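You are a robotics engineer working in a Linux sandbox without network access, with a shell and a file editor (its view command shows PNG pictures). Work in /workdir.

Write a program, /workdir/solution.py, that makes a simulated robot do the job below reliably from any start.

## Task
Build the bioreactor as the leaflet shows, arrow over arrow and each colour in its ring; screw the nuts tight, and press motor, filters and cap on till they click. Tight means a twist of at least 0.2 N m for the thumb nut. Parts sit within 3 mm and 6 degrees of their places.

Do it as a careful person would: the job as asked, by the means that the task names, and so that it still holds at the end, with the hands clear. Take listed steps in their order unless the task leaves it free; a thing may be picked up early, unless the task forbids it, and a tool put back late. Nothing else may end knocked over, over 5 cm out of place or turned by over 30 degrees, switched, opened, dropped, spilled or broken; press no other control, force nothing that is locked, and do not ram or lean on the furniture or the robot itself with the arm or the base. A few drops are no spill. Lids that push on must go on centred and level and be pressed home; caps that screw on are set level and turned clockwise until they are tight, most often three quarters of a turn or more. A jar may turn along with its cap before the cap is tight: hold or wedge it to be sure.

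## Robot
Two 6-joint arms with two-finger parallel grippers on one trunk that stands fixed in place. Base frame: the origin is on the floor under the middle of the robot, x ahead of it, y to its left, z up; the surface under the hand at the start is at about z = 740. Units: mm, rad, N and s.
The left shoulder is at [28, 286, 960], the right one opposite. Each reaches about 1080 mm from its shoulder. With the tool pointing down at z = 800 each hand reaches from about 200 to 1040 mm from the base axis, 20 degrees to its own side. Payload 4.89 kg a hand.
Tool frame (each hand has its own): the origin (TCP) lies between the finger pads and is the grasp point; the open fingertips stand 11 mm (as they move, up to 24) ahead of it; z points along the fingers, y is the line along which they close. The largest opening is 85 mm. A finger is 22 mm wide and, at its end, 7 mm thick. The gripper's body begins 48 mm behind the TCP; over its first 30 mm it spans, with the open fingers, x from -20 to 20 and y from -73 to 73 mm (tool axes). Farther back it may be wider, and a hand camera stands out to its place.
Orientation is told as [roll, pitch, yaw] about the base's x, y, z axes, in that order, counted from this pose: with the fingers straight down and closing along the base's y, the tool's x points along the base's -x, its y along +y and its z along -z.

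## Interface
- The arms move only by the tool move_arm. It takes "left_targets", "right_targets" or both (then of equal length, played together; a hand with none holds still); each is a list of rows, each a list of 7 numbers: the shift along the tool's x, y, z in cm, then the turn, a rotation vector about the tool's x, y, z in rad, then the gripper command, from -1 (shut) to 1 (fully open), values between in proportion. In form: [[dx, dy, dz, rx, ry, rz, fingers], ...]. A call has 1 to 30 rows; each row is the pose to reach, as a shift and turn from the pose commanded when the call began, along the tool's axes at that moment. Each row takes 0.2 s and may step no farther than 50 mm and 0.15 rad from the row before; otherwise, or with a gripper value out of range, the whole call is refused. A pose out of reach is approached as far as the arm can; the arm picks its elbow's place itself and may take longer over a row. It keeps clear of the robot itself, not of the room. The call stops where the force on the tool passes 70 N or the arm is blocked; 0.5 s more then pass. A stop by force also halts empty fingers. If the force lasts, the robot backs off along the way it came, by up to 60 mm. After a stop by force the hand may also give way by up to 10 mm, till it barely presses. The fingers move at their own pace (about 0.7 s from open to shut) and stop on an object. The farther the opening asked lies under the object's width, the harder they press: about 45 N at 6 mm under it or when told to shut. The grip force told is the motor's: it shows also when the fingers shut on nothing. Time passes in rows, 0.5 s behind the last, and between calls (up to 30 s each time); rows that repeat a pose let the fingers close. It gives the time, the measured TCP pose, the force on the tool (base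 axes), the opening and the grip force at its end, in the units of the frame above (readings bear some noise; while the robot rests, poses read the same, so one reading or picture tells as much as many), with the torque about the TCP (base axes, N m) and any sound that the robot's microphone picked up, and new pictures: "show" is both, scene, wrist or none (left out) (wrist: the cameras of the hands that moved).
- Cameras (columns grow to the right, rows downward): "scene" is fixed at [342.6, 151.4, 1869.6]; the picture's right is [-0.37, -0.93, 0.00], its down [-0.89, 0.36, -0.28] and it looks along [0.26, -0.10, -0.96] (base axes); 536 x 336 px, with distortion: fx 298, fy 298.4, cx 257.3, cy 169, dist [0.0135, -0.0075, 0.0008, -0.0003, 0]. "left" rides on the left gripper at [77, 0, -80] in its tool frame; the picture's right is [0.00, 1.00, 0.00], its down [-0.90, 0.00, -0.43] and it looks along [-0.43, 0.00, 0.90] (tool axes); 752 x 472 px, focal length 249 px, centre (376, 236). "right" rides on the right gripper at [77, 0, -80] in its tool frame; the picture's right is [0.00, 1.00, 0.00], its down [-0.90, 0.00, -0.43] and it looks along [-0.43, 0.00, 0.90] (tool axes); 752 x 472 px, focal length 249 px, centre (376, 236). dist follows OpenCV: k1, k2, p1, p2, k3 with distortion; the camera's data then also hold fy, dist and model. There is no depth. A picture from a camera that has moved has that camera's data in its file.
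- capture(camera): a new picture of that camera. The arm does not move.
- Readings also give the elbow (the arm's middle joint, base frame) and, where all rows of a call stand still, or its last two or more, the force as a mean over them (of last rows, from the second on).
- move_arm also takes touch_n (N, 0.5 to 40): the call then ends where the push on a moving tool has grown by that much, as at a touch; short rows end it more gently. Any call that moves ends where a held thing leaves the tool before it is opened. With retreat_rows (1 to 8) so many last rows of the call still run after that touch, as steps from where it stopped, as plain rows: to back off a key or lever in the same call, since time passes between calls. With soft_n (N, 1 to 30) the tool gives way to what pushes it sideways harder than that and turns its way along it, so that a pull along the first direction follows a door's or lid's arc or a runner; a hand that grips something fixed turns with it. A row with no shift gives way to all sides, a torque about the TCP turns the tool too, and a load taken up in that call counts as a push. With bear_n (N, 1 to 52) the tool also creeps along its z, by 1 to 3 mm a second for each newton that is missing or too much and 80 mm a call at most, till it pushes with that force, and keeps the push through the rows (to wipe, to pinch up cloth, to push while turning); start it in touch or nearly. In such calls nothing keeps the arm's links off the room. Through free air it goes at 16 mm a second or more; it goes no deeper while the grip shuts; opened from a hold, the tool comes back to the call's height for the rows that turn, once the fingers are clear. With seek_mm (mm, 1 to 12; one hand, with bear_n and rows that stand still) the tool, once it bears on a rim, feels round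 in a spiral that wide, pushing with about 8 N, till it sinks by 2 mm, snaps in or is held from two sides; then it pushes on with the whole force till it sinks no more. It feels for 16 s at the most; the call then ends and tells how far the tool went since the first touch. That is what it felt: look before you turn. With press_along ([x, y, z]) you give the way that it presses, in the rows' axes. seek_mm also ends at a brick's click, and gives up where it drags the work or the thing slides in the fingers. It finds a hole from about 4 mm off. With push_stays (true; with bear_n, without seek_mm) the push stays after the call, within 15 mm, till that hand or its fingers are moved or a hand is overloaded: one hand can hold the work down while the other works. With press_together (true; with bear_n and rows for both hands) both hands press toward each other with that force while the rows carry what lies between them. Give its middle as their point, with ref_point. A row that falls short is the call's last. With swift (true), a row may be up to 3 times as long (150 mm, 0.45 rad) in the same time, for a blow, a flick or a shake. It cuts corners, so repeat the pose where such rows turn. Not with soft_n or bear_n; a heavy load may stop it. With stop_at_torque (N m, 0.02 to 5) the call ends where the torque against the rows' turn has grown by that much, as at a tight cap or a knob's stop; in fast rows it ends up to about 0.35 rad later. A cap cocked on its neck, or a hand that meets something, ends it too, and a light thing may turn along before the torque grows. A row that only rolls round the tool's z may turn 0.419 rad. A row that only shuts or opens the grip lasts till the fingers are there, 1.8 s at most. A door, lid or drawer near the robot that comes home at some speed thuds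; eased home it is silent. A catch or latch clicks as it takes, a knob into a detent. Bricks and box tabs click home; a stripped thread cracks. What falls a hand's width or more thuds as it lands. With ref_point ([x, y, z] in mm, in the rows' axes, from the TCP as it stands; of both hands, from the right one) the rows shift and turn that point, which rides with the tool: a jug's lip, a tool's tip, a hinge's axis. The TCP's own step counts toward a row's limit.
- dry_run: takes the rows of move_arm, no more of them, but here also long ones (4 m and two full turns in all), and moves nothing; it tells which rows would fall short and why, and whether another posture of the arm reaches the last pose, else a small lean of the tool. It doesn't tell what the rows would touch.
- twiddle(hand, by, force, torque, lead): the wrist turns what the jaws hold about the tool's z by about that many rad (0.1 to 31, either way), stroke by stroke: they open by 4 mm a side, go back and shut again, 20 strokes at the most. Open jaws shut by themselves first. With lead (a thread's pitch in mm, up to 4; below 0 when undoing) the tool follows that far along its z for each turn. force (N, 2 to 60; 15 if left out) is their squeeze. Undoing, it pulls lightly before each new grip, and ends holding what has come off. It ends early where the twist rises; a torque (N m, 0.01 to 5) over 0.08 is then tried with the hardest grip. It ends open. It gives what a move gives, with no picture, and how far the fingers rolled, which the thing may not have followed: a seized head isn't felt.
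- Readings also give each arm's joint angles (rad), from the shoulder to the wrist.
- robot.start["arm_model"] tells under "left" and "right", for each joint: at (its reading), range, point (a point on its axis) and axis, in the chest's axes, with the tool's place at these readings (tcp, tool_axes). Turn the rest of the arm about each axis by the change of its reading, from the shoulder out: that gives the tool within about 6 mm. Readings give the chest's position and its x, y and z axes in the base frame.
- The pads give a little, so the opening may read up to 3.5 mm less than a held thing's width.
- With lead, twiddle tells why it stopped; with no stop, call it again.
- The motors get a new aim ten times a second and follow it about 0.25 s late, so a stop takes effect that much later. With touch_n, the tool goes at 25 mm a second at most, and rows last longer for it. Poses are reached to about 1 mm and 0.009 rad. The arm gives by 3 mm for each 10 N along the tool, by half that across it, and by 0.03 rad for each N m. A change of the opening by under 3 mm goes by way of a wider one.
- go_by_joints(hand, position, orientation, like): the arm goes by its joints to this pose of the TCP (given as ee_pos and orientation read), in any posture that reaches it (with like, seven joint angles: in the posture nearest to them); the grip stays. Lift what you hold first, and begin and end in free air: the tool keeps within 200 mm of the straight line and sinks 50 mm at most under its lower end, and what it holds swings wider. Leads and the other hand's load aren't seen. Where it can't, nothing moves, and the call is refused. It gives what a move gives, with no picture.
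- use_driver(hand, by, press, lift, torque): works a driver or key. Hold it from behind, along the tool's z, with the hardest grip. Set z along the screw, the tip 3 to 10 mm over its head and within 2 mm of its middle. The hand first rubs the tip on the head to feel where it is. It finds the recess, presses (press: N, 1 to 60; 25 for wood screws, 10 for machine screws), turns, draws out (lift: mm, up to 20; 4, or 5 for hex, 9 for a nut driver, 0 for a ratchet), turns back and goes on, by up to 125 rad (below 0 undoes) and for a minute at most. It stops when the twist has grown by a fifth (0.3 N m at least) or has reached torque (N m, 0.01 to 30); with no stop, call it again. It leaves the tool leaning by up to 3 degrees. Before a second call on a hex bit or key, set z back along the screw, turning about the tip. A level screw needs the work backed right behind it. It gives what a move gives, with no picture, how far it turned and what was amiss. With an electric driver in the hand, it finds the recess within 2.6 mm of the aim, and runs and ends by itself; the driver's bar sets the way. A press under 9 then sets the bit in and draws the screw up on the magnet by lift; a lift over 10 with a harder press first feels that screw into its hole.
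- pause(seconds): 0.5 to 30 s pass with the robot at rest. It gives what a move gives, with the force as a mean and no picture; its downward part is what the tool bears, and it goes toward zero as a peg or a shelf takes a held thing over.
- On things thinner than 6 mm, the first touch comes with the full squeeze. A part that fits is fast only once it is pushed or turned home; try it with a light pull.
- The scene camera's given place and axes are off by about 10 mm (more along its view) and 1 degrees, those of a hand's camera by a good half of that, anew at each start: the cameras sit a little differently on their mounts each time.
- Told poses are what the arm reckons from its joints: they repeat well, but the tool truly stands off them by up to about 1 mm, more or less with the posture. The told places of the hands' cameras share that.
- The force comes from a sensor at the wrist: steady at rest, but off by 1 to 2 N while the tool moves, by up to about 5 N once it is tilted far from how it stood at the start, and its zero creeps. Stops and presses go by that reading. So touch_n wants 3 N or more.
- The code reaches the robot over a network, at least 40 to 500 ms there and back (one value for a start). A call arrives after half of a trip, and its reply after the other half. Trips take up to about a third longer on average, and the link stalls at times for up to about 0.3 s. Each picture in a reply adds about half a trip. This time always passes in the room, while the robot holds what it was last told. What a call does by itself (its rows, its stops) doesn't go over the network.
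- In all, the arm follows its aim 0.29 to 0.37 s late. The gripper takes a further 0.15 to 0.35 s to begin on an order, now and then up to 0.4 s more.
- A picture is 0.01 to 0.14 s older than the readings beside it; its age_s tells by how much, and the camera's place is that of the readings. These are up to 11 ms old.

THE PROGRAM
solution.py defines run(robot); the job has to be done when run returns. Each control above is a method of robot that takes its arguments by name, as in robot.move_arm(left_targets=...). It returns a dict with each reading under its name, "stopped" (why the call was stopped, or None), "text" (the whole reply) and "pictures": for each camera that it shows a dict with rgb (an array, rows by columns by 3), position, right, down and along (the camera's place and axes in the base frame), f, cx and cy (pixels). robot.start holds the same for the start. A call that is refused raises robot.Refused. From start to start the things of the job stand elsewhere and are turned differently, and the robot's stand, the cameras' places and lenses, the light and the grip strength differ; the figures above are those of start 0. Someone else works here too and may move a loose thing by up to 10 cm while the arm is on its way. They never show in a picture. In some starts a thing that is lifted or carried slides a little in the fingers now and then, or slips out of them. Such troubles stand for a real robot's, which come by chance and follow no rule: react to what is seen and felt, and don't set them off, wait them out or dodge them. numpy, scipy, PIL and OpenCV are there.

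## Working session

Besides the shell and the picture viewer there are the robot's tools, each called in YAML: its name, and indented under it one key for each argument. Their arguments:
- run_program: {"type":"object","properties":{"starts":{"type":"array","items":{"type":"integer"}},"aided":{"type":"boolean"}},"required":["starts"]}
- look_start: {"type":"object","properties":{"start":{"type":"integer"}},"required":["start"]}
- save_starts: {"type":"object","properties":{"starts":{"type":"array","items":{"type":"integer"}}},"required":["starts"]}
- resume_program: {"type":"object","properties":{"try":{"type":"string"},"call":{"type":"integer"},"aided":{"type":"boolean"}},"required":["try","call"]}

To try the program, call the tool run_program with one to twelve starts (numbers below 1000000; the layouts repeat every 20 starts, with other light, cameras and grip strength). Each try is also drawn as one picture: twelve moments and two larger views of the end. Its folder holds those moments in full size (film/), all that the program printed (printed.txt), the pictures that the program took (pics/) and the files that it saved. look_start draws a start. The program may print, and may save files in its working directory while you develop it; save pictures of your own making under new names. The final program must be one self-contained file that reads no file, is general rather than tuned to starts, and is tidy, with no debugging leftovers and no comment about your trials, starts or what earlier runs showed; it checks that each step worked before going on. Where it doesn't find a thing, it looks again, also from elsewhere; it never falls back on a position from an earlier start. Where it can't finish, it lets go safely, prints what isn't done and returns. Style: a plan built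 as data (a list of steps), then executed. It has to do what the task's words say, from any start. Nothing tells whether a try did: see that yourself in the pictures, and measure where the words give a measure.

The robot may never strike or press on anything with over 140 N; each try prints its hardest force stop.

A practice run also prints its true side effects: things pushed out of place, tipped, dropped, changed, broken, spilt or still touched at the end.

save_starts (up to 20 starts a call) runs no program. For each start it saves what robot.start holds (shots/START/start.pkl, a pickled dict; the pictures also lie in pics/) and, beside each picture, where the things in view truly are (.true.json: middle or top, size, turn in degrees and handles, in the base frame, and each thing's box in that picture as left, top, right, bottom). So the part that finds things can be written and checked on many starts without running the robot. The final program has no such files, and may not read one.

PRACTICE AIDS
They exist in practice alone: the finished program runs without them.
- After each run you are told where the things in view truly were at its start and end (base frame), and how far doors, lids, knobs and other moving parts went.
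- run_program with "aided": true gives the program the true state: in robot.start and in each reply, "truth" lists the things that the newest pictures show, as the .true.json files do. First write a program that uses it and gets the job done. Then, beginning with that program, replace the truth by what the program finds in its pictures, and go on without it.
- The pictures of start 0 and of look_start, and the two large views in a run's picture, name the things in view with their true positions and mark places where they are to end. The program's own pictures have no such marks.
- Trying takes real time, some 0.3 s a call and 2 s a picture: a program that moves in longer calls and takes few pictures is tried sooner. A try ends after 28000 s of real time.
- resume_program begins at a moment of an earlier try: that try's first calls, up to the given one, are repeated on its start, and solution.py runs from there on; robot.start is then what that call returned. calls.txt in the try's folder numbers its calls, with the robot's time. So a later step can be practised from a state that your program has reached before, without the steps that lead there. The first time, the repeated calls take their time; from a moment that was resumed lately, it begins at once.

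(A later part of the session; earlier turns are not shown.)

```bash
cd /workdir && ls && wc -l src/*.py && cat src/a_head.py src/b_geom.py src/c_parts.py
```

```text
dev.py
devlog.py
ex.py
lib0.py
mk.py
pics
runs
shots
solution.py
src
start0
tmp
tools.py
   14 src/a_head.py
  176 src/b_geom.py
  124 src/c_parts.py
  214 src/d_vision.py
  183 src/e_find.py
  163 src/f_hand.py
  149 src/g_plan.py
  281 src/h_build.py
 1304 total
"""Builds the bench bioreactor of the leaflet with two arms and their hand cameras.

Every part is a set of tubes and boxes. The same shapes serve to find the part in
pictures, to keep the hands clear of it, and to check that it sits in its place.
Lengths are in mm, angles in rad, poses are 4 x 4 matrices in the base frame.
"""
from collections import namedtuple
from functools import cached_property, lru_cache
from itertools import product

import cv2
import numpy as np
from scipy.spatial.transform import Rotation

# ----------------------------------------------------------------------------- geometry

UP = np.array([0.0, 0.0, 1.0])
Tube = namedtuple("Tube", "colour r z0 z1 bore x y", defaults=(0.0, 0.0, 0.0))
Box = namedtuple("Box", "colour x0 x1 y0 y1 z0 z1")
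Line = namedtuple("Line", "colour a b")


def shift(x=0.0, y=0.0, z=0.0):
    pose = np.eye(4)
    pose[:3, 3] = x, y, z
    return pose


def turn(x=0.0, y=0.0, z=0.0):
    pose = np.eye(4)
    pose[:3, :3] = Rotation.from_rotvec([x, y, z]).as_matrix()
    return pose


def inverse(pose):
    return np.linalg.inv(pose)


def carry(pose, points):
    return np.asarray(points, float) @ pose[:3, :3].T + pose[:3, 3]


def rotvec(pose):
    return Rotation.from_matrix(pose[:3, :3]).as_rotvec()


def heading(pose):
    return np.arctan2(pose[1, 0], pose[0, 0])


def lean(pose):
    return np.arccos(np.clip(pose[2, 2], -1, 1))


def wrap(angle):
    return (angle + np.pi) % (2 * np.pi) - np.pi


def unit(v):
    return v / (np.linalg.norm(v, axis=-1, keepdims=True) + 1e-12)


def polar(r, degrees):
    return r * np.cos(np.radians(degrees)), r * np.sin(np.radians(degrees))


def ramp(value, low, high):
    return np.clip((value - low) / (high - low), 0, 1)


def nudged(pose, step):
    """The pose shifted by step[:3] and turned about its own origin by step[3:], in base axes."""
    new = turn(*step[3:]) @ pose
    new[:3, 3] = pose[:3, 3] + step[:3]
    return new


def slab(origin, rays, low, high):
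    a, b = (low - origin) / rays, (high - origin) / rays
    return np.minimum(a, b), np.maximum(a, b)


class Body:
    """A rigid thing: its solids in its own frame, and its pose."""

    def __init__(self, name, solids, pose=None):
        self.name, self.solids, self.pose = name, solids, pose
        self.tubes = np.array([s[1:] for s in solids if isinstance(s, Tube)], float).reshape(-1, 6)
        self.boxes = np.array([s[1:] for s in solids if isinstance(s, Box)], float).reshape(-1, 6)
        r, z0, z1, _, x, y = self.tubes.T
        bounds = np.vstack([np.c_[x - r, x + r, y - r, y + r, z0, z1], self.boxes])
        self.low, self.high = bounds[:, ::2].min(0), bounds[:, 1::2].max(0)
        self.radius = np.linalg.norm(self.high - self.low) / 2

    def at(self, pose):
        return Body(self.name, self.solids, pose)

    @property
    def place(self):
        return self.pose[:3, 3]

    @property
    def middle(self):
        return carry(self.pose, (self.low + self.high) / 2)

    def hides(self, eye, points, grow):
        """Which points lie behind this body, grown by some mm, as seen from the eye."""
        rays = points - eye
        along = np.clip(rays @ (self.middle - eye) / np.sum(rays ** 2, 1), 0, 1)
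        near = np.linalg.norm(eye + along[:, None] * rays - self.middle, axis=1) < self.radius + abs(grow)
        hidden = np.zeros(len(points), bool)
        if not near.any():
            return hidden
        o = carry(inverse(self.pose), eye)
        d = (rays[near] @ self.pose[:3, :3] + 1e-9).T[:, :, None]
        spans = [slab(o[k], d[k], self.boxes[:, 2 * k] - grow, self.boxes[:, 2 * k + 1] + grow) for k in range(3)]
        enter, leave = np.max([s[0] for s in spans], 0), np.min([s[1] for s in spans], 0)
        hit = np.any((enter < np.minimum(leave, 1)) & (leave > 0), 1)
        r, z0, z1, bore, x, y = self.tubes.T
        flat = d[0] ** 2 + d[1] ** 2
        mid = ((x - o[0]) * d[0] + (y - o[1]) * d[1]) / flat
        miss = (x - o[0]) ** 2 + (y - o[1]) ** 2 - mid ** 2 * flat
        outer = np.sqrt(np.maximum((r + grow) ** 2 - miss, 0) / flat)
        inner = np.sqrt(np.maximum(np.where(bore > 0, bore - grow, 0) ** 2 - miss, 0) / flat)
        enter, leave = slab(o[2], d[2], z0 - grow, z1 + grow)
        enter, leave = np.maximum(enter, mid - outer), np.minimum(leave, mid + outer)
        enter = np.where(abs(enter - mid) < inner, mid + inner, enter)
        thick = z1 - z0 + 2 * grow > 0
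        hidden[near] = hit | np.any((enter < np.minimum(leave, 1)) & (leave > 0) & thick, 1)
        return hidden

    def gap(self, points):
        """Distance of each point from the body; below zero inside it."""
        p = carry(inverse(self.pose), points)
        r, z0, z1, bore, x, y = self.tubes.T
        out = np.hypot(p[:, :1] - x, p[:, 1:2] - y)
        across = np.maximum(out - r, np.where(bore > 0, bore - out, -np.inf))
        height = np.maximum(z0 - p[:, 2:], p[:, 2:] - z1)
        tubes = np.hypot(np.maximum(across, 0), np.maximum(height, 0)) + np.minimum(np.maximum(across, height), 0)
        q = np.maximum(self.boxes[:, ::2] - p[:, None], p[:, None] - self.boxes[:, 1::2])
        boxes = np.linalg.norm(np.maximum(q, 0), axis=2) + np.minimum(q.max(2), 0)
        return np.hstack([tubes, boxes]).min(1)

    def skin(self, spacing):
        """Points all over the surface, in the body's frame."""
        def steps(a, b):
            return np.linspace(a, b, int(np.ceil((b - a) / spacing)) + 1)
        points = []
        for r, z0, z1, bore, x, y in self.tubes:
            rings = [(r, z) for z in steps(z0, z1)] + [(s, z) for s in steps(bore, r)[:-1] for z in (z0, z1)]
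            points += [circle(s, z, x, y, spacing)[0] for s, z in rings]
        for box in self.boxes:
            grid = np.stack(np.meshgrid(*[steps(*box[k:k + 2]) for k in (0, 2, 4)]), -1).reshape(-1, 3)
            points.append(grid[np.any((grid == box[::2]) | (grid == box[1::2]), 1)])
        return np.vstack(points)

    def outline(self, eye, spacing):
        """Points on the edges that may show from the eye, and the edges' directions (own frame)."""
        eye = carry(inverse(self.pose), eye)
        edges = []
        for s in self.solids:
            if s.colour is None:
                continue
            if isinstance(s, Tube):
                edges += [circle(r, z, s.x, s.y, spacing) for r in {s.r, s.bore} - {0} for z in {s.z0, s.z1}]
                bearing = np.arctan2(eye[1] - s.y, eye[0] - s.x)
                graze = np.arccos(min(1, s.r / (np.hypot(eye[0] - s.x, eye[1] - s.y) + 1e-9)))
                for a in (bearing - graze, bearing + graze) if graze > 0 and s.z1 - s.z0 > 2 else ():
                    x, y = s.x + s.r * np.cos(a), s.y + s.r * np.sin(a)
                    edges.append(segment((x, y, s.z0), (x, y, s.z1), spacing))
            elif isinstance(s, Line):
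                edges.append(segment(s.a, s.b, spacing))
            else:
                corners = np.array([[x, y, z] for x in s[1:3] for y in s[3:5] for z in s[5:7]])
                edges += [segment(corners[i], corners[i | bit], spacing)
                          for i in range(8) for bit in (1, 2, 4) if not i & bit]
        return np.vstack([e[0] for e in edges]), np.vstack([e[1] for e in edges])


def circle(r, z, x, y, spacing):
    a = np.linspace(0, 2 * np.pi, int(np.clip(2 * np.pi * r / spacing, 8, 96)), endpoint=False)
    return np.c_[x + r * np.cos(a), y + r * np.sin(a), z + 0 * a], np.c_[-np.sin(a), np.cos(a), 0 * a]


def segment(a, b, spacing):
    a, b = np.array(a, float), np.array(b, float)
    n = int(min(np.linalg.norm(b - a) / spacing, 30))
    return a + ((np.arange(n) + 0.5) / max(n, 1))[:, None] * (b - a), np.tile(unit(b - a), (n, 1))


# ----------------------------------------------------------------------------- the parts

TABLE = 740.0
STUDS = [polar(72, a) for a in (90, 215, 325)]
PORTS = {c: polar(38, 60 * k) for k, c in enumerate(("yellow", "purple", "dark", "green", "red", "blue"))}
PORT_BORES = dict(yellow=4.5, purple=4.5, dark=6.6, green=4.5, red=7.6, blue=7.6)
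RINGS = dict(green=(126, 48), yellow=(126, 0), blue=(126, -48))
RACK_HOLES = dict(red=(-75, -24), blue=(-25, -24), yellow=(25, -24), green=(75, -24), purple=(75, 24),
                  dark=(20, 24), tan=(-50, 24))
DECK, RACK_TOP = 24.0, 107.0


def bottle(colour):
    return [Tube("label", 16.5, 0, 53), Tube(None, 14, 53, 60), Tube(colour, 12, 60, 73)]


def probe(colour, r):
    return [Tube("steel", r, 0, 79), Tube(colour, 8, 79, 109), Tube("steel", 5, 109, 119)]


def pipe(colour, length):
    return [Tube("steel", 3, 0, length), Tube(colour, 8, length, length + 20),
            Tube("steel", 3, length + 20, length + 30)]


def air_filter(colour):
    return [Tube("white", 6, 0, 11.5), Tube(None, 13.5, 11.5, 12.5), Tube(colour, 14, 12.5, 19.2),
            Tube("white", 14, 20, 20), Tube("white", 3, 20, 32)]


def on_leaflet(y, up):
    return up / 2, y, 12 + up * np.sqrt(0.75)


def frame_lines(y0, y1, up0, up1):
    corners = [on_leaflet(*c) for c in ((y0, up0), (y1, up0), (y1, up1), (y0, up1))]
    return [Line("print", corners[k - 1], corners[k]) for k in range(4)]


NUT = [Tube(None, 7.5, 0, 5), Tube("dark", 13.3, 5, 16, 3.2)]
SHAPES = {
    "stand": [Box("slate", -96, 154, -88, 92, 6, DECK), Tube("steel", 62, DECK, 42, 57.5)]
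    + [Tube(c, 21.5, DECK, 38, 17.8, *xy) for c, xy in RINGS.items()]
    + [Tube("steel", r, z0, z1, 0, *xy) for xy in STUDS for r, z0, z1 in ((5, DECK, 116), (3, 116, 137))],
    "rack": [Box("white", -108.5, 108.5, -52.5, 52.5, 92, RACK_TOP), Box(None, -107, 107, -51, 51, 0, 92)],
    "leaflet": [Box(None, 3 + 0.577 * z, 175, -209, 209, z - 10, z + 12) for z in range(0, 260, 12)]
    + frame_lines(-166, -71, 9, 77) + frame_lines(-202, 202, 5, 267) + frame_lines(-202, 202, 92, 179),
    "head plate": [Tube("steel", 84, 0, 8, 18), Tube("steel", 22, 8, 25, 18)]
    + [Tube(c, 10.4, 8, 12, PORT_BORES[c], *xy) for c, xy in PORTS.items()]
    + [Tube("dark", 3.55, 8, 8, 0, *xy) for xy in STUDS],
    "strip": [Box("steel", -80, 80, -15, 15, 0, 9)] + [Tube("steel", 2.3, 9, 12, 0, x) for x in (-55, 0, 55)],
    "vessel": [Tube(None, 54.5, 0, 86, 52), Tube(None, 62, 86, 90, 52), Tube("glass", 62, 90, 90, 52),
               Tube("glass", 54.5, 0, 0)],
    "gasket": [Tube("red", 50, 0, 9, 47), Tube("red", 62, 9, 12, 47)],
    "stirrer": [Tube(None, 16, 0, 13), Tube("steel", 3, 13, 76), Tube("tan", 17.5, 76, 97), Tube("tan", 20.5, 97, 101),
                Tube("tan", 14.5, 101, 118), Tube("steel", 4.5, 118, 128)],
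    "temperature probe": probe("yellow", 3), "oxygen probe": probe("blue", 6), "acidity probe": probe("red", 6),
    "condenser": [Tube("steel", 5, 0, 15), Tube("dark", 10, 17, 29), Tube("steel", 10, 29, 64),
                  Tube("steel", 3, 64, 75)],
    "sampling pipe": pipe("purple", 71), "sparger": pipe("green", 83),
    "green bottle": bottle("green"), "yellow bottle": bottle("yellow"), "blue bottle": bottle("blue"),
    "motor": [Tube("steel", 15.5, 0, 10), Tube("dark", 15.5, 10, 46), Tube("dark", 13.5, 46, 48),
              Tube("steel", 4, 48, 53)],
    "nut 1": NUT, "nut 2": NUT, "nut 3": NUT,
    "cap": [Tube("purple", 5.5, 0, 8), Tube("purple", 6.5, 8, 18)],
    "exhaust filter": air_filter("dark"), "air filter": air_filter("green"),
}


def spot(colour, inner, outer, z, x=0.0, y=0.0):
    """A ring of colour, and its surround that is of another."""
    return [Mark(colour, inner, outer, x, y, z, 1), Mark(colour, outer + 3, outer + 9, x, y, z, -1)]


def seat_depth(name):
    """How far a probe or pipe hangs below its collar."""
    return SHAPES[name][0].z1


Mark = namedtuple("Mark", "colour inner outer x y z weight")
RACKED = {"temperature probe": "yellow", "oxygen probe": "blue", "acidity probe": "red",
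          "condenser": "dark", "sampling pipe": "purple", "sparger": "green"}
MARKS = {
    "stand": [m for c, xy in RINGS.items() for m in spot(c, 15, 22, 36, *xy)],
    "rack": [m for n, c in RACKED.items() if c != "dark" for m in spot(c, 0, 8, RACK_TOP + 15, *RACK_HOLES[c])],
    "leaflet": [Mark("dark", inner, outer, *on_leaflet(y, up), weight) for inner, outer, y, up, weight in (
        (0, 16, 30, 33, 1), (0, 9, -155, 25, 0.5), (0, 9, -155, 62, 0.5), (0, 6, -78, 16, 0.5), (0, 6, -78, 70, 0.5),
        (0, 14, -42, 45, -1), (0, 14, 98, 45, -1), (0, 10, -186, 45, -1))],
    "strip": [Mark("glass", 0, 2, x, y, 10, 1 if abs(y) == 15 else -1) for x in (-70, -28, 28, 70) for y in (-26, -15, 0, 15, 26)]
    + [Mark("glass", 0, 2, x, 0, 10, 2) for x in (-80, -55, 0, 55, 80)],
    "head plate": [m for c, xy in PORTS.items() for m in spot(c, 4, 10, 12, *xy)],
    "gasket": spot("red", 48, 61, 11),
    "vessel": [Mark("glass", 56, 63, 0, 0, 90, 1), Mark("glass", 66, 72, 0, 0, 90, -0.5), Mark("glass", 42, 49, 0, 0, 90, -0.5)],
    "stirrer": spot("tan", 0, 17, 102),
    **{f"{c} bottle": spot(c, 0, 12, 69) for c in RINGS},
    "motor": spot("dark", 5, 15, 40),
    **{f"nut {k}": spot("dark", 0, 13, 12) for k in (1, 2, 3)},
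    "cap": spot("purple", 0, 6, 12),
    "air filter": spot("white", 0, 13, 20), "exhaust filter": spot("white", 0, 13, 20),
}


def fingertip(width):
    """How far the fingertips stand ahead of the TCP at this opening."""
    return np.sqrt(57.15 ** 2 - (width / 2 - 4.9) ** 2) - 32


def gripper(width, pose=None):
    """The fingers and their links in the tool frame, with the pads' clean edges as lines."""
    tip, w = fingertip(width), width / 2
    boxes = [(11, w, w + 7, tip - 37.5, tip), (8, w + 7, w + 14, tip - 40, tip - 6),
             (15, w, w + 22, tip - 50, tip - 38), (15, w + 15, w + 35, tip - 58, tip - 43),
             (20, min(w, 15), w + 14, -60, tip - 48), (11, w + 22, 48 + 0.7 * w, -60, tip - 55),
             (20, 0, 68 + 0.2 * w, -93, -58)]
    lines = [((x, y, tip - 36), (x, y, tip - 6)) for x, y in ((-11, w), (11, w + 1.45), (11, w + 6.65))]
    lines += [((-6, w, tip - 0.2), (6, w, tip - 0.2)), ((11, w + 2, tip - 37.5), (11, w + 6, tip - 37.5)),
              ((11, w + 1, tip - 3.3), (11, w + 6, tip - 3.3))]
    solids = [Box(None, -20, 20, -30, 30, -100, -48)]
    for side in (1, -1):
        solids += [Box(None, -x, x, *sorted((side * y0, side * y1)), z0, z1) for x, y0, y1, z0, z1 in boxes]
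        solids += [Line("dark", *(np.array(ends) * [1, side, 1])) for ends in lines]
    return Body("gripper", solids, pose)
```

```bash
cd /workdir && cat src/d_vision.py src/e_find.py
```

```text
# ----------------------------------------------------------------------------- pictures

HUES = dict(red=(4, 14), yellow=(46, 13), green=(135, 32), blue=(216, 20), purple=(280, 26), tan=(36, 12))
TINTS = (*HUES, "dark", "white")
FLAT = np.array([30, 30, 0.01, 1e-5, 1e-5, 0.2])
FREE = np.array([10, 10, 10, 0.2, 0.2, 0.2])


class Camera:
    """A hand camera: its pose in the tool frame, first as told and then as calibration finds it."""

    def __init__(self, picture, tool):
        told = shift(*picture["position"])
        told[:3, :3] = Rotation.from_matrix(np.array([picture[k] for k in ("right", "down", "along")]).T).as_matrix()
        self.mount = inverse(tool) @ told
        self.grey = None


class View:
    """One picture of a hand camera, with the hand as it stood."""

    def __init__(self, picture, camera, hand):
        self.rgb = picture["rgb"]
        self.f, self.centre = picture["f"], np.array([picture["cx"], picture["cy"]])
        self.camera, self.hand = camera, hand
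        self.maps = {}

    @property
    def pose(self):
        return self.hand.pose @ self.camera.mount

    @property
    def eye(self):
        return self.pose[:3, 3]

    def pixels(self, points):
        pose = self.pose
        q = (points - pose[:3, 3]) @ pose[:3, :3]
        return self.centre + self.f * q[..., :2] / np.maximum(q[..., 2:], 1e-3)

    def inside(self, uv, margin=5):
        return np.all((uv > margin) & (uv < np.array(self.rgb.shape[1::-1]) - 1 - margin), -1)

    def shows(self, points, others=(), grow=1.5):
        """Which points are in the picture and hidden neither by the hand nor by other bodies."""
        seen = self.inside(self.pixels(points))
        eye = self.eye
        for body in [self.hand, *others]:
            if seen.any() and body.name != "vessel":
                seen[seen] = ~body.hides(eye, points[seen], grow)
        return seen

    def table_pixels(self):
        x, y = np.meshgrid(np.arange(450, 1000, 12.0), np.arange(-550, 550, 12.0))
        points = np.c_[x.ravel(), y.ravel(), np.full(x.size, TABLE)]
        uv = self.pixels(points[self.shows(points)]).astype(int)
        return self.rgb[uv[:, 1], uv[:, 0]]

    @cached_property
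    def smooth(self):
        """The picture, slightly blurred, with the table's grey at 1 in every channel."""
        return cv2.GaussianBlur(self.rgb.astype(np.float32) / self.camera.grey, (0, 0), 0.7)

    def open_pixels(self, bodies, cell):
        """For each pixel: 1 where none of the bodies shows, else 0."""
        height, width = self.rgb.shape[:2]
        uv = np.stack(np.meshgrid(np.arange(cell / 2, width, cell), np.arange(cell / 2, height, cell)), -1)
        rays = np.dstack([(uv - self.centre) / self.f, np.ones(uv.shape[:2])])
        eye, far = self.eye, carry(self.pose, 1500 * rays.reshape(-1, 3))
        mask = np.ones(len(far), np.uint8)
        for body in bodies:
            mask[body.hides(eye, far, 3.0)] = 0
        return cv2.resize(mask.reshape(uv.shape[:2]), (width, height), interpolation=cv2.INTER_NEAREST)

    @cached_property
    def free(self):
        return self.open_pixels([self.hand], 8)

    def likeness(self, colour):
        """For each pixel, from 0 to 255, how much it looks like this colour."""
        if colour not in self.maps:
            hue, saturation, value = cv2.split(cv2.cvtColor(self.smooth, cv2.COLOR_RGB2HSV))
            if colour in HUES:
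                middle, width = HUES[colour]
                like = ramp(abs((hue - middle + 180) % 360 - 180), 1.5 * width, width) * ramp(value * saturation, 0.05, 0.12)
                if colour == "tan":
                    like *= ramp(saturation, 0.15, 0.25) * ramp(saturation, 0.68, 0.55)
                else:
                    like *= ramp(saturation, *((0.4, 0.55) if colour == "yellow" else (0.25, 0.42)))
            elif colour == "white":
                like = ramp(value, 0.85, 1.15) * ramp(saturation, 0.3, 0.18)
            elif colour == "glass":
                like = ramp(np.hypot(*np.gradient(value)), 0.008, 0.03)
            else:
                like = ramp(value, 0.75, 0.55) * ramp(value * saturation, 0.2, 0.12)
            self.maps[colour] = (like * 255).astype(np.uint8) * self.free
        return self.maps[colour]


def sample(image, uv):
    uv = uv.astype(np.float32)
    return cv2.remap(image, uv[..., 0], uv[..., 1], cv2.INTER_LINEAR, borderMode=cv2.BORDER_REPLICATE)


def visible_edges(body, view, others):
    """Edge points of the body that the view shows: own frame, pixels, and normals in the picture."""
    eye = view.eye
    scale = np.linalg.norm(body.middle - eye) / view.f
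    own, along = body.outline(eye, 3 * scale)
    points = carry(body.pose, own)
    if body.name == "gripper":
        seen = view.inside(view.pixels(points))
    else:
        seen = view.shows(points, [b for b in others if b.name != body.name])
    if body.name not in ("vessel", "gripper") and seen.any():
        seen[seen] = ~body.hides(eye, points[seen], -0.25)
    points, along = points[seen], along[seen] @ body.pose[:3, :3].T
    uv = view.pixels(points)
    tangent = unit(view.pixels(points + 0.1 * along) - uv)
    return own[seen], uv, tangent[:, ::-1] * [1, -1]


def contrast(view, uv, normal, offsets):
    """The picture's contrast across edges, at offsets (pixels) along their normals."""
    at = uv[:, None] + offsets[:, None] * normal[:, None]
    across, along = 0.6 * normal[:, None], normal[:, None, ::-1] * [1, -1]
    step = sum(sample(view.smooth, at + k * along + across) - sample(view.smooth, at + k * along - across)
               for k in (-1, 0, 1))
    return np.linalg.norm(step, axis=2) / 3


Match = namedtuple("Match", "body view own normal target weight")


def match_edges(body, view, others, reach):
    """Pairs the body's edge points with the picture's edges within reach (pixels)."""
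    own, uv, normal = visible_edges(body, view, others)
    if len(own) < 6:
        return None
    offsets = np.arange(-reach - 0.5, reach + 0.6, 0.5)
    strength = contrast(view, uv, normal, offsets)
    left, mid, right = strength[:, :-2], strength[:, 1:-1], strength[:, 2:]
    peaks = mid * ((mid >= left) & (mid > right))
    best = np.argmax(np.sqrt(peaks) * np.exp(-0.5 * (offsets[1:-1] / reach) ** 2), 1)
    pick = np.arange(len(own)), best
    bend = np.minimum(left[pick] + right[pick] - 2 * mid[pick], -1e-6)
    offset = offsets[best + 1] + np.clip(0.25 * (left[pick] - right[pick]) / bend, -0.25, 0.25)
    faint = 0.35 if body.name == "vessel" else 1.0
    weight = ramp(peaks[pick], 0.025 * faint, 0.15 * faint)
    return Match(body, view, own, normal, np.sum(uv * normal, 1) + offset, weight)


def misfit(match):
    points = carry(match.body.pose, match.own)
    return np.sum(match.view.pixels(points) * match.normal, 1) - match.target, points


def fit(bodies, views, others=(), freedom=FLAT, reaches=(4, 2.5, 1.5), pivot=None, calibrate=False):
    """Moves the bodies, and with calibrate the cameras' mounts, until edges and pictures agree.

    freedom gives the expected size of the shift and turn along each axis of the base, or of the pivot frame.
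    """
    cameras = list(dict.fromkeys(v.camera for v in views)) if calibrate else []
    slot = {id(thing): slice(6 * k, 6 * k + 6) for k, thing in enumerate([*bodies, *cameras])}
    prior = np.diag(np.concatenate([freedom] * len(bodies) + [[8, 8, 8, 0.015, 0.015, 0.015]] * len(cameras)) ** -2.0)
    if pivot is not None:
        lever = np.eye(6)
        lever[:3, 3:] = np.cross(np.eye(3), bodies[0].place - pivot[:3, 3])
        lever = np.kron(np.eye(2), pivot[:3, :3].T) @ lever
        prior = lever.T @ prior @ lever
    moved = np.zeros(len(prior))
    for reach in reaches:
        pairs = [(b, v, others) for v in views for b in bodies] + [(v.hand, v, ()) for v in views if calibrate]
        matches = [m for m in (match_edges(*pair, reach) for pair in pairs) if m]
        for _ in range(4):
            system, pull = prior.copy(), -prior @ moved
            for m in matches:
                error, points = misfit(m)
                axes = m.view.pose[:3, :3]
                q = (points - m.view.eye) @ axes
                g = m.view.f / q[:, 2:] * np.c_[m.normal, -np.sum(m.normal * q[:, :2], 1) / q[:, 2]]
                blocks = {id(m.body): np.c_[g @ axes.T, np.cross(points - m.body.place, g @ axes.T)],
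                          id(m.view.camera): -np.c_[g, np.cross(q, g)]}
                blocks = [(slot[key], block) for key, block in blocks.items() if key in slot]
                weight = m.weight / (1 + (error / (0.3 * reach)) ** 2) ** 2
                for rows, a in blocks:
                    pull[rows] -= a.T @ (weight * error)
                    for columns, b in blocks:
                        system[rows, columns] += a.T @ (weight[:, None] * b)
            step = np.linalg.solve(system, pull)
            moved += step
            for body in bodies:
                body.pose = nudged(body.pose, step[slot[id(body)]])
            for camera in cameras:
                part = step[slot[id(camera)]]
                camera.mount = camera.mount @ shift(*part[:3]) @ turn(*part[3:])


def prepare_camera(views):
    """From one camera's views of the table: its grey, and a first correction of its mount by the open fingers."""
    view = views[0]
    colours = np.vstack([v.table_pixels() for v in views]).astype(np.float32)
    low, high = np.percentile(colours.sum(1), [45, 80])
    view.camera.grey = colours[(colours.sum(1) >= low) & (colours.sum(1) <= high)].mean(0)
    mean = np.mean([np.sqrt(v.rgb.mean(2, dtype=np.float32)) for v in views], 0)
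    slopes = np.dstack(np.gradient(cv2.GaussianBlur(mean, (0, 0), 2.0))[::-1])
    own, _, normal = visible_edges(view.hand, view, ())
    points = carry(inverse(view.camera.mount), own)
    offsets = np.mgrid[-22:23:1.5, -22:23:1.5, -22:23:1.5].reshape(3, -1).T
    q = points - offsets[:, None]
    across = np.sum(sample(slopes, view.centre + view.f * q[..., :2] / q[..., 2:]) * normal, 2)
    view.camera.mount = view.camera.mount @ shift(*offsets[np.sqrt(abs(across)).sum(1).argmax()])


# ----------------------------------------------------------------------------- finding things

WORKSPACE = np.array([[340.0, -660.0], [1140.0, 700.0]])


class Mosaic:
    """Several views laid over each other on level slices, where a thing is sharp at its own height only."""

    def __init__(self, views, ignored=(), area=WORKSPACE, cell=2.5):
        self.views, self.cell, self.corner = views, cell, area[0]
        self.masks = [view.free * view.open_pixels(ignored, 4) for view in views]
        self.x, self.y = np.meshgrid(*[np.arange(*area[:, k], cell, dtype=np.float32) for k in (0, 1)])
        self.slices = {}

    def slice(self, colour, z):
        if (colour, z) not in self.slices:
            total, weights = np.zeros_like(self.x), np.full_like(self.x, 0.05)
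            for view, mask in zip(self.views, self.masks):
                eye, axes = view.eye.astype(np.float32), view.pose[:3, :3]
                lens = np.array([[view.f, 0, view.centre[0]], [0, view.f, view.centre[1]], [0, 0, 1]])
                warp = lens @ axes.T @ np.c_[self.cell * np.eye(3, 2), np.r_[self.corner, TABLE + z] - eye]
                both = cv2.warpPerspective(cv2.merge([view.likeness(colour) * mask, 255 * mask]), warp, self.x.shape[::-1],
                                           flags=cv2.INTER_LINEAR | cv2.WARP_INVERSE_MAP)
                offset = self.x - eye[0], self.y - eye[1], np.float32(TABLE + z) - eye[2]
                ahead = sum(o * float(a) for o, a in zip(offset, axes[:, 2])) > 20
                weight = ahead * (160000 / (sum(o * o for o in offset) + 40000)) ** 2 / 255
                total += weight * both[..., 0]
                weights += weight * both[..., 1]
            self.slices[colour, z] = total / weights
        return self.slices[colour, z]

    def response(self, mark):
        n = int(mark.outer / self.cell) + 1
        r = self.cell * np.hypot(*np.mgrid[-n:n + 1, -n:n + 1])
        kernel = ramp(r, mark.inner - 1.5, mark.inner + 1) * ramp(r, mark.outer + 1.5, mark.outer - 1)
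        return cv2.filter2D(self.slice(mark.colour, round(mark.z)), -1, mark.weight * kernel / kernel.sum())

    def candidates(self, marks, yaws=(0.0,), count=6):
        """The level poses at which the marks show best, with their scores."""
        spots = {}
        for mark in marks:
            spots[mark.x, mark.y] = spots.get((mark.x, mark.y), 0) + self.response(mark)
        best, best_yaw = np.full_like(self.x, -9), np.zeros_like(self.x)
        for yaw in yaws:
            score = sum(cv2.warpAffine(image, np.c_[np.eye(2), -carry(turn(z=yaw), [*xy, 0])[:2] / self.cell], image.shape[::-1])
                        for xy, image in spots.items())
            best_yaw[score > best] = yaw
            best = np.maximum(best, score)
        best /= sum(max(m.weight, 0) for m in marks)
        found = []
        for _ in range(count):
            at = np.unravel_index(best.argmax(), best.shape)
            found.append((best[at], shift(self.x[at], self.y[at], TABLE) @ turn(z=best_yaw[at])))
            best[np.hypot(self.x - self.x[at], self.y - self.y[at]) < 18] = -9
        return found


@lru_cache(maxsize=None)
def solid_skin(solid):
    return Body("solid", [solid]).skin(4)


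def colour_support(body, views, others, colours=TINTS):
    """How much of the body's coloured surface shows its colour in the views."""
    total = count = 0.0
    for solid in body.solids:
        if isinstance(solid, Tube) and solid.colour in colours:
            points = carry(body.pose, solid_skin(solid))
            for view in views:
                seen = points[view.shows(points, [b for b in others if b.name != body.name])]
                seen = seen[~body.hides(view.eye, seen, -0.3)] if len(seen) else seen
                if len(seen):
                    weight = (300 / np.linalg.norm(body.middle - view.eye)) ** 2
                    total += weight * sample(view.likeness(solid.colour), view.pixels(seen)[None]).sum(dtype=float) / 255
                    count += weight * len(seen)
    return total / (count + 2)


def edge_support(body, views, others):
    """How much of the body's outline lies on edges of the views, and how many points tell."""
    matches = [m for m in (match_edges(body, view, others, 2) for view in views) if m]
    count = sum(len(m.weight) for m in matches)
    return sum(m.weight @ ramp(abs(misfit(m)[0]), 1.4, 0.7) for m in matches) / (count + 5), count


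def tumbled(body, views, seed, key):
    """The poses, near a seed for the middle of its key solid, in which a body's colours fit the views best."""
    rng = np.random.default_rng(0)
    centre = np.array([0, 0, (key.z0 + key.z1) / 2])
    skins = [(s.colour if s.colour in TINTS else "glass", solid_skin(s) - centre) for s in body.solids if s.colour]
    skins = [(colour, points[rng.choice(len(points), 40)]) for colour, points in skins]
    places, axes = seed + rng.normal(0, 3, (1200, 3)), unit(rng.normal(size=(1200, 3)))
    for spread in (1, 0.6, 0.4, 0.25, 0.15):
        across = unit(np.cross(UP, axes))
        frames = np.stack([np.cross(across, axes), across, axes], 1)
        score = 0.0
        for colour, own in skins:
            points = places[:, None] + own @ frames
            pixels = [view.pixels(points) for view in views]
            like = sum(sample(v.likeness(colour), uv) / 255 for v, uv in zip(views, pixels))
            seen = sum(sample(v.free, uv) * v.inside(uv) for v, uv in zip(views, pixels))
            score += (1 + (colour == key.colour)) * np.mean(np.minimum(like, seen) / (seen + 0.3), 1)
            score -= 0.05 * np.maximum(TABLE - 2 - points[..., 2].min(1), 0)
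        best = np.argsort(-score)[:30]
        pose = shift(*places[best[0]])
        pose[:3, :3] = frames[best[0]].T
        best = np.repeat(best, 15)
        places = places[best] + rng.normal(0, 4 * spread, (len(best), 3))
        axes = unit(axes[best] + rng.normal(0, 0.2 * spread, (len(best), 3)))
    return [pose @ turn(y=flip) @ shift(*-centre) for flip in (0, np.pi)]


class Scene:
    """Where everything is believed to be."""

    def __init__(self):
        self.bodies, self.witnesses = {}, {}

    def __getitem__(self, name):
        return self.bodies[name]

    def but(self, *names):
        return [body for name, body in self.bodies.items() if name not in names]

    def trust(self, body, views):
        """From 0 to 1, how well the views bear out a body's outline and colours."""
        others = self.but(body.name)
        edges = edge_support(body, views, others)[0]
        if not any(isinstance(s, Tube) and s.colour in TINTS for s in body.solids):
            return edges
        return min(edges, 0.2 + colour_support(body, views, others))

    def overlaps(self, body):
        core = carry(body.pose, body.skin(12))
        return any(other.gap(core).min() < -4 for other in self.but(body.name))

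    def best(self, name, poses, views, freedom, enough=0.66):
        """The best borne out of a part's possible poses after fitting, with its trust."""
        ranked = [(0.0, None)]
        for pose in poses:
            body = Body(name, SHAPES[name], pose)
            near = nearest_views(body.middle, views)
            if near and not self.overlaps(body):
                fit([body], near, self.but(name), freedom, (5, 3, 2, 1.5))
                ranked.append((self.trust(body, near), body))
                if ranked[-1][0] > enough:
                    break
        return max(ranked, key=lambda entry: entry[0])

    def find_standing(self, name, mosaic):
        marks = MARKS[name]
        turning = any(m.x or m.y for m in marks)
        found = mosaic.candidates(marks, np.radians(np.arange(0, 360, 3)) if turning else (0.0,), 3 if turning else 12)
        return self.best(name, [pose for score, pose in found if score > 0.15], mosaic.views, FLAT)

    def find_fallen(self, name, mosaic):
        body = Body(name, SHAPES[name])
        key = max((s for s in body.solids if s.colour in TINTS),
                  key=lambda s: (s.colour in HUES, s.r * (s.z1 - s.z0 + 5)))
        seeds = [(score, pose[:3, 3] + z * UP) for z in (12, 30, 55, 85, 115, 140, 165)
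                 for score, pose in mosaic.candidates(spot(key.colour, key.bore * (key.bore > 9), key.r, z), count=8)]
        poses, tried = [], []
        for score, seed in sorted(seeds, key=lambda entry: -entry[0]):
            free = all(other.gap(seed[None])[0] > 3 for other in self.but(name))
            if free and score > 0.2 and len(tried) < 6 and all(np.linalg.norm(seed - t) > 35 for t in tried):
                tried.append(seed)
                poses += tumbled(body, nearest_views(seed, mosaic.views), seed, key)
        trust, body = self.best(name, poses, mosaic.views, FREE)
        return self.polished(body, mosaic.views) if body else (trust, body)

    def polished(self, body, views):
        """The best of several fits of a tilted body from slightly different beginnings, with its trust."""
        steps = np.random.default_rng(0).normal(0, [1, 1, 1, 0.07, 0.07, 0.07], (12, 6))
        top = shift(z=0.75 * body.high[2])
        poses = [body.pose] + [nudged(body.pose @ top, step) @ inverse(top) for step in steps]
        return self.best(body.name, poses, views, FREE, enough=1)


def nearest_views(point, views, count=6):
    showing = [view for view in views if view.shows(point[None])[0]]
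    return sorted(showing, key=lambda view: np.linalg.norm(view.eye - point))[:count]
```

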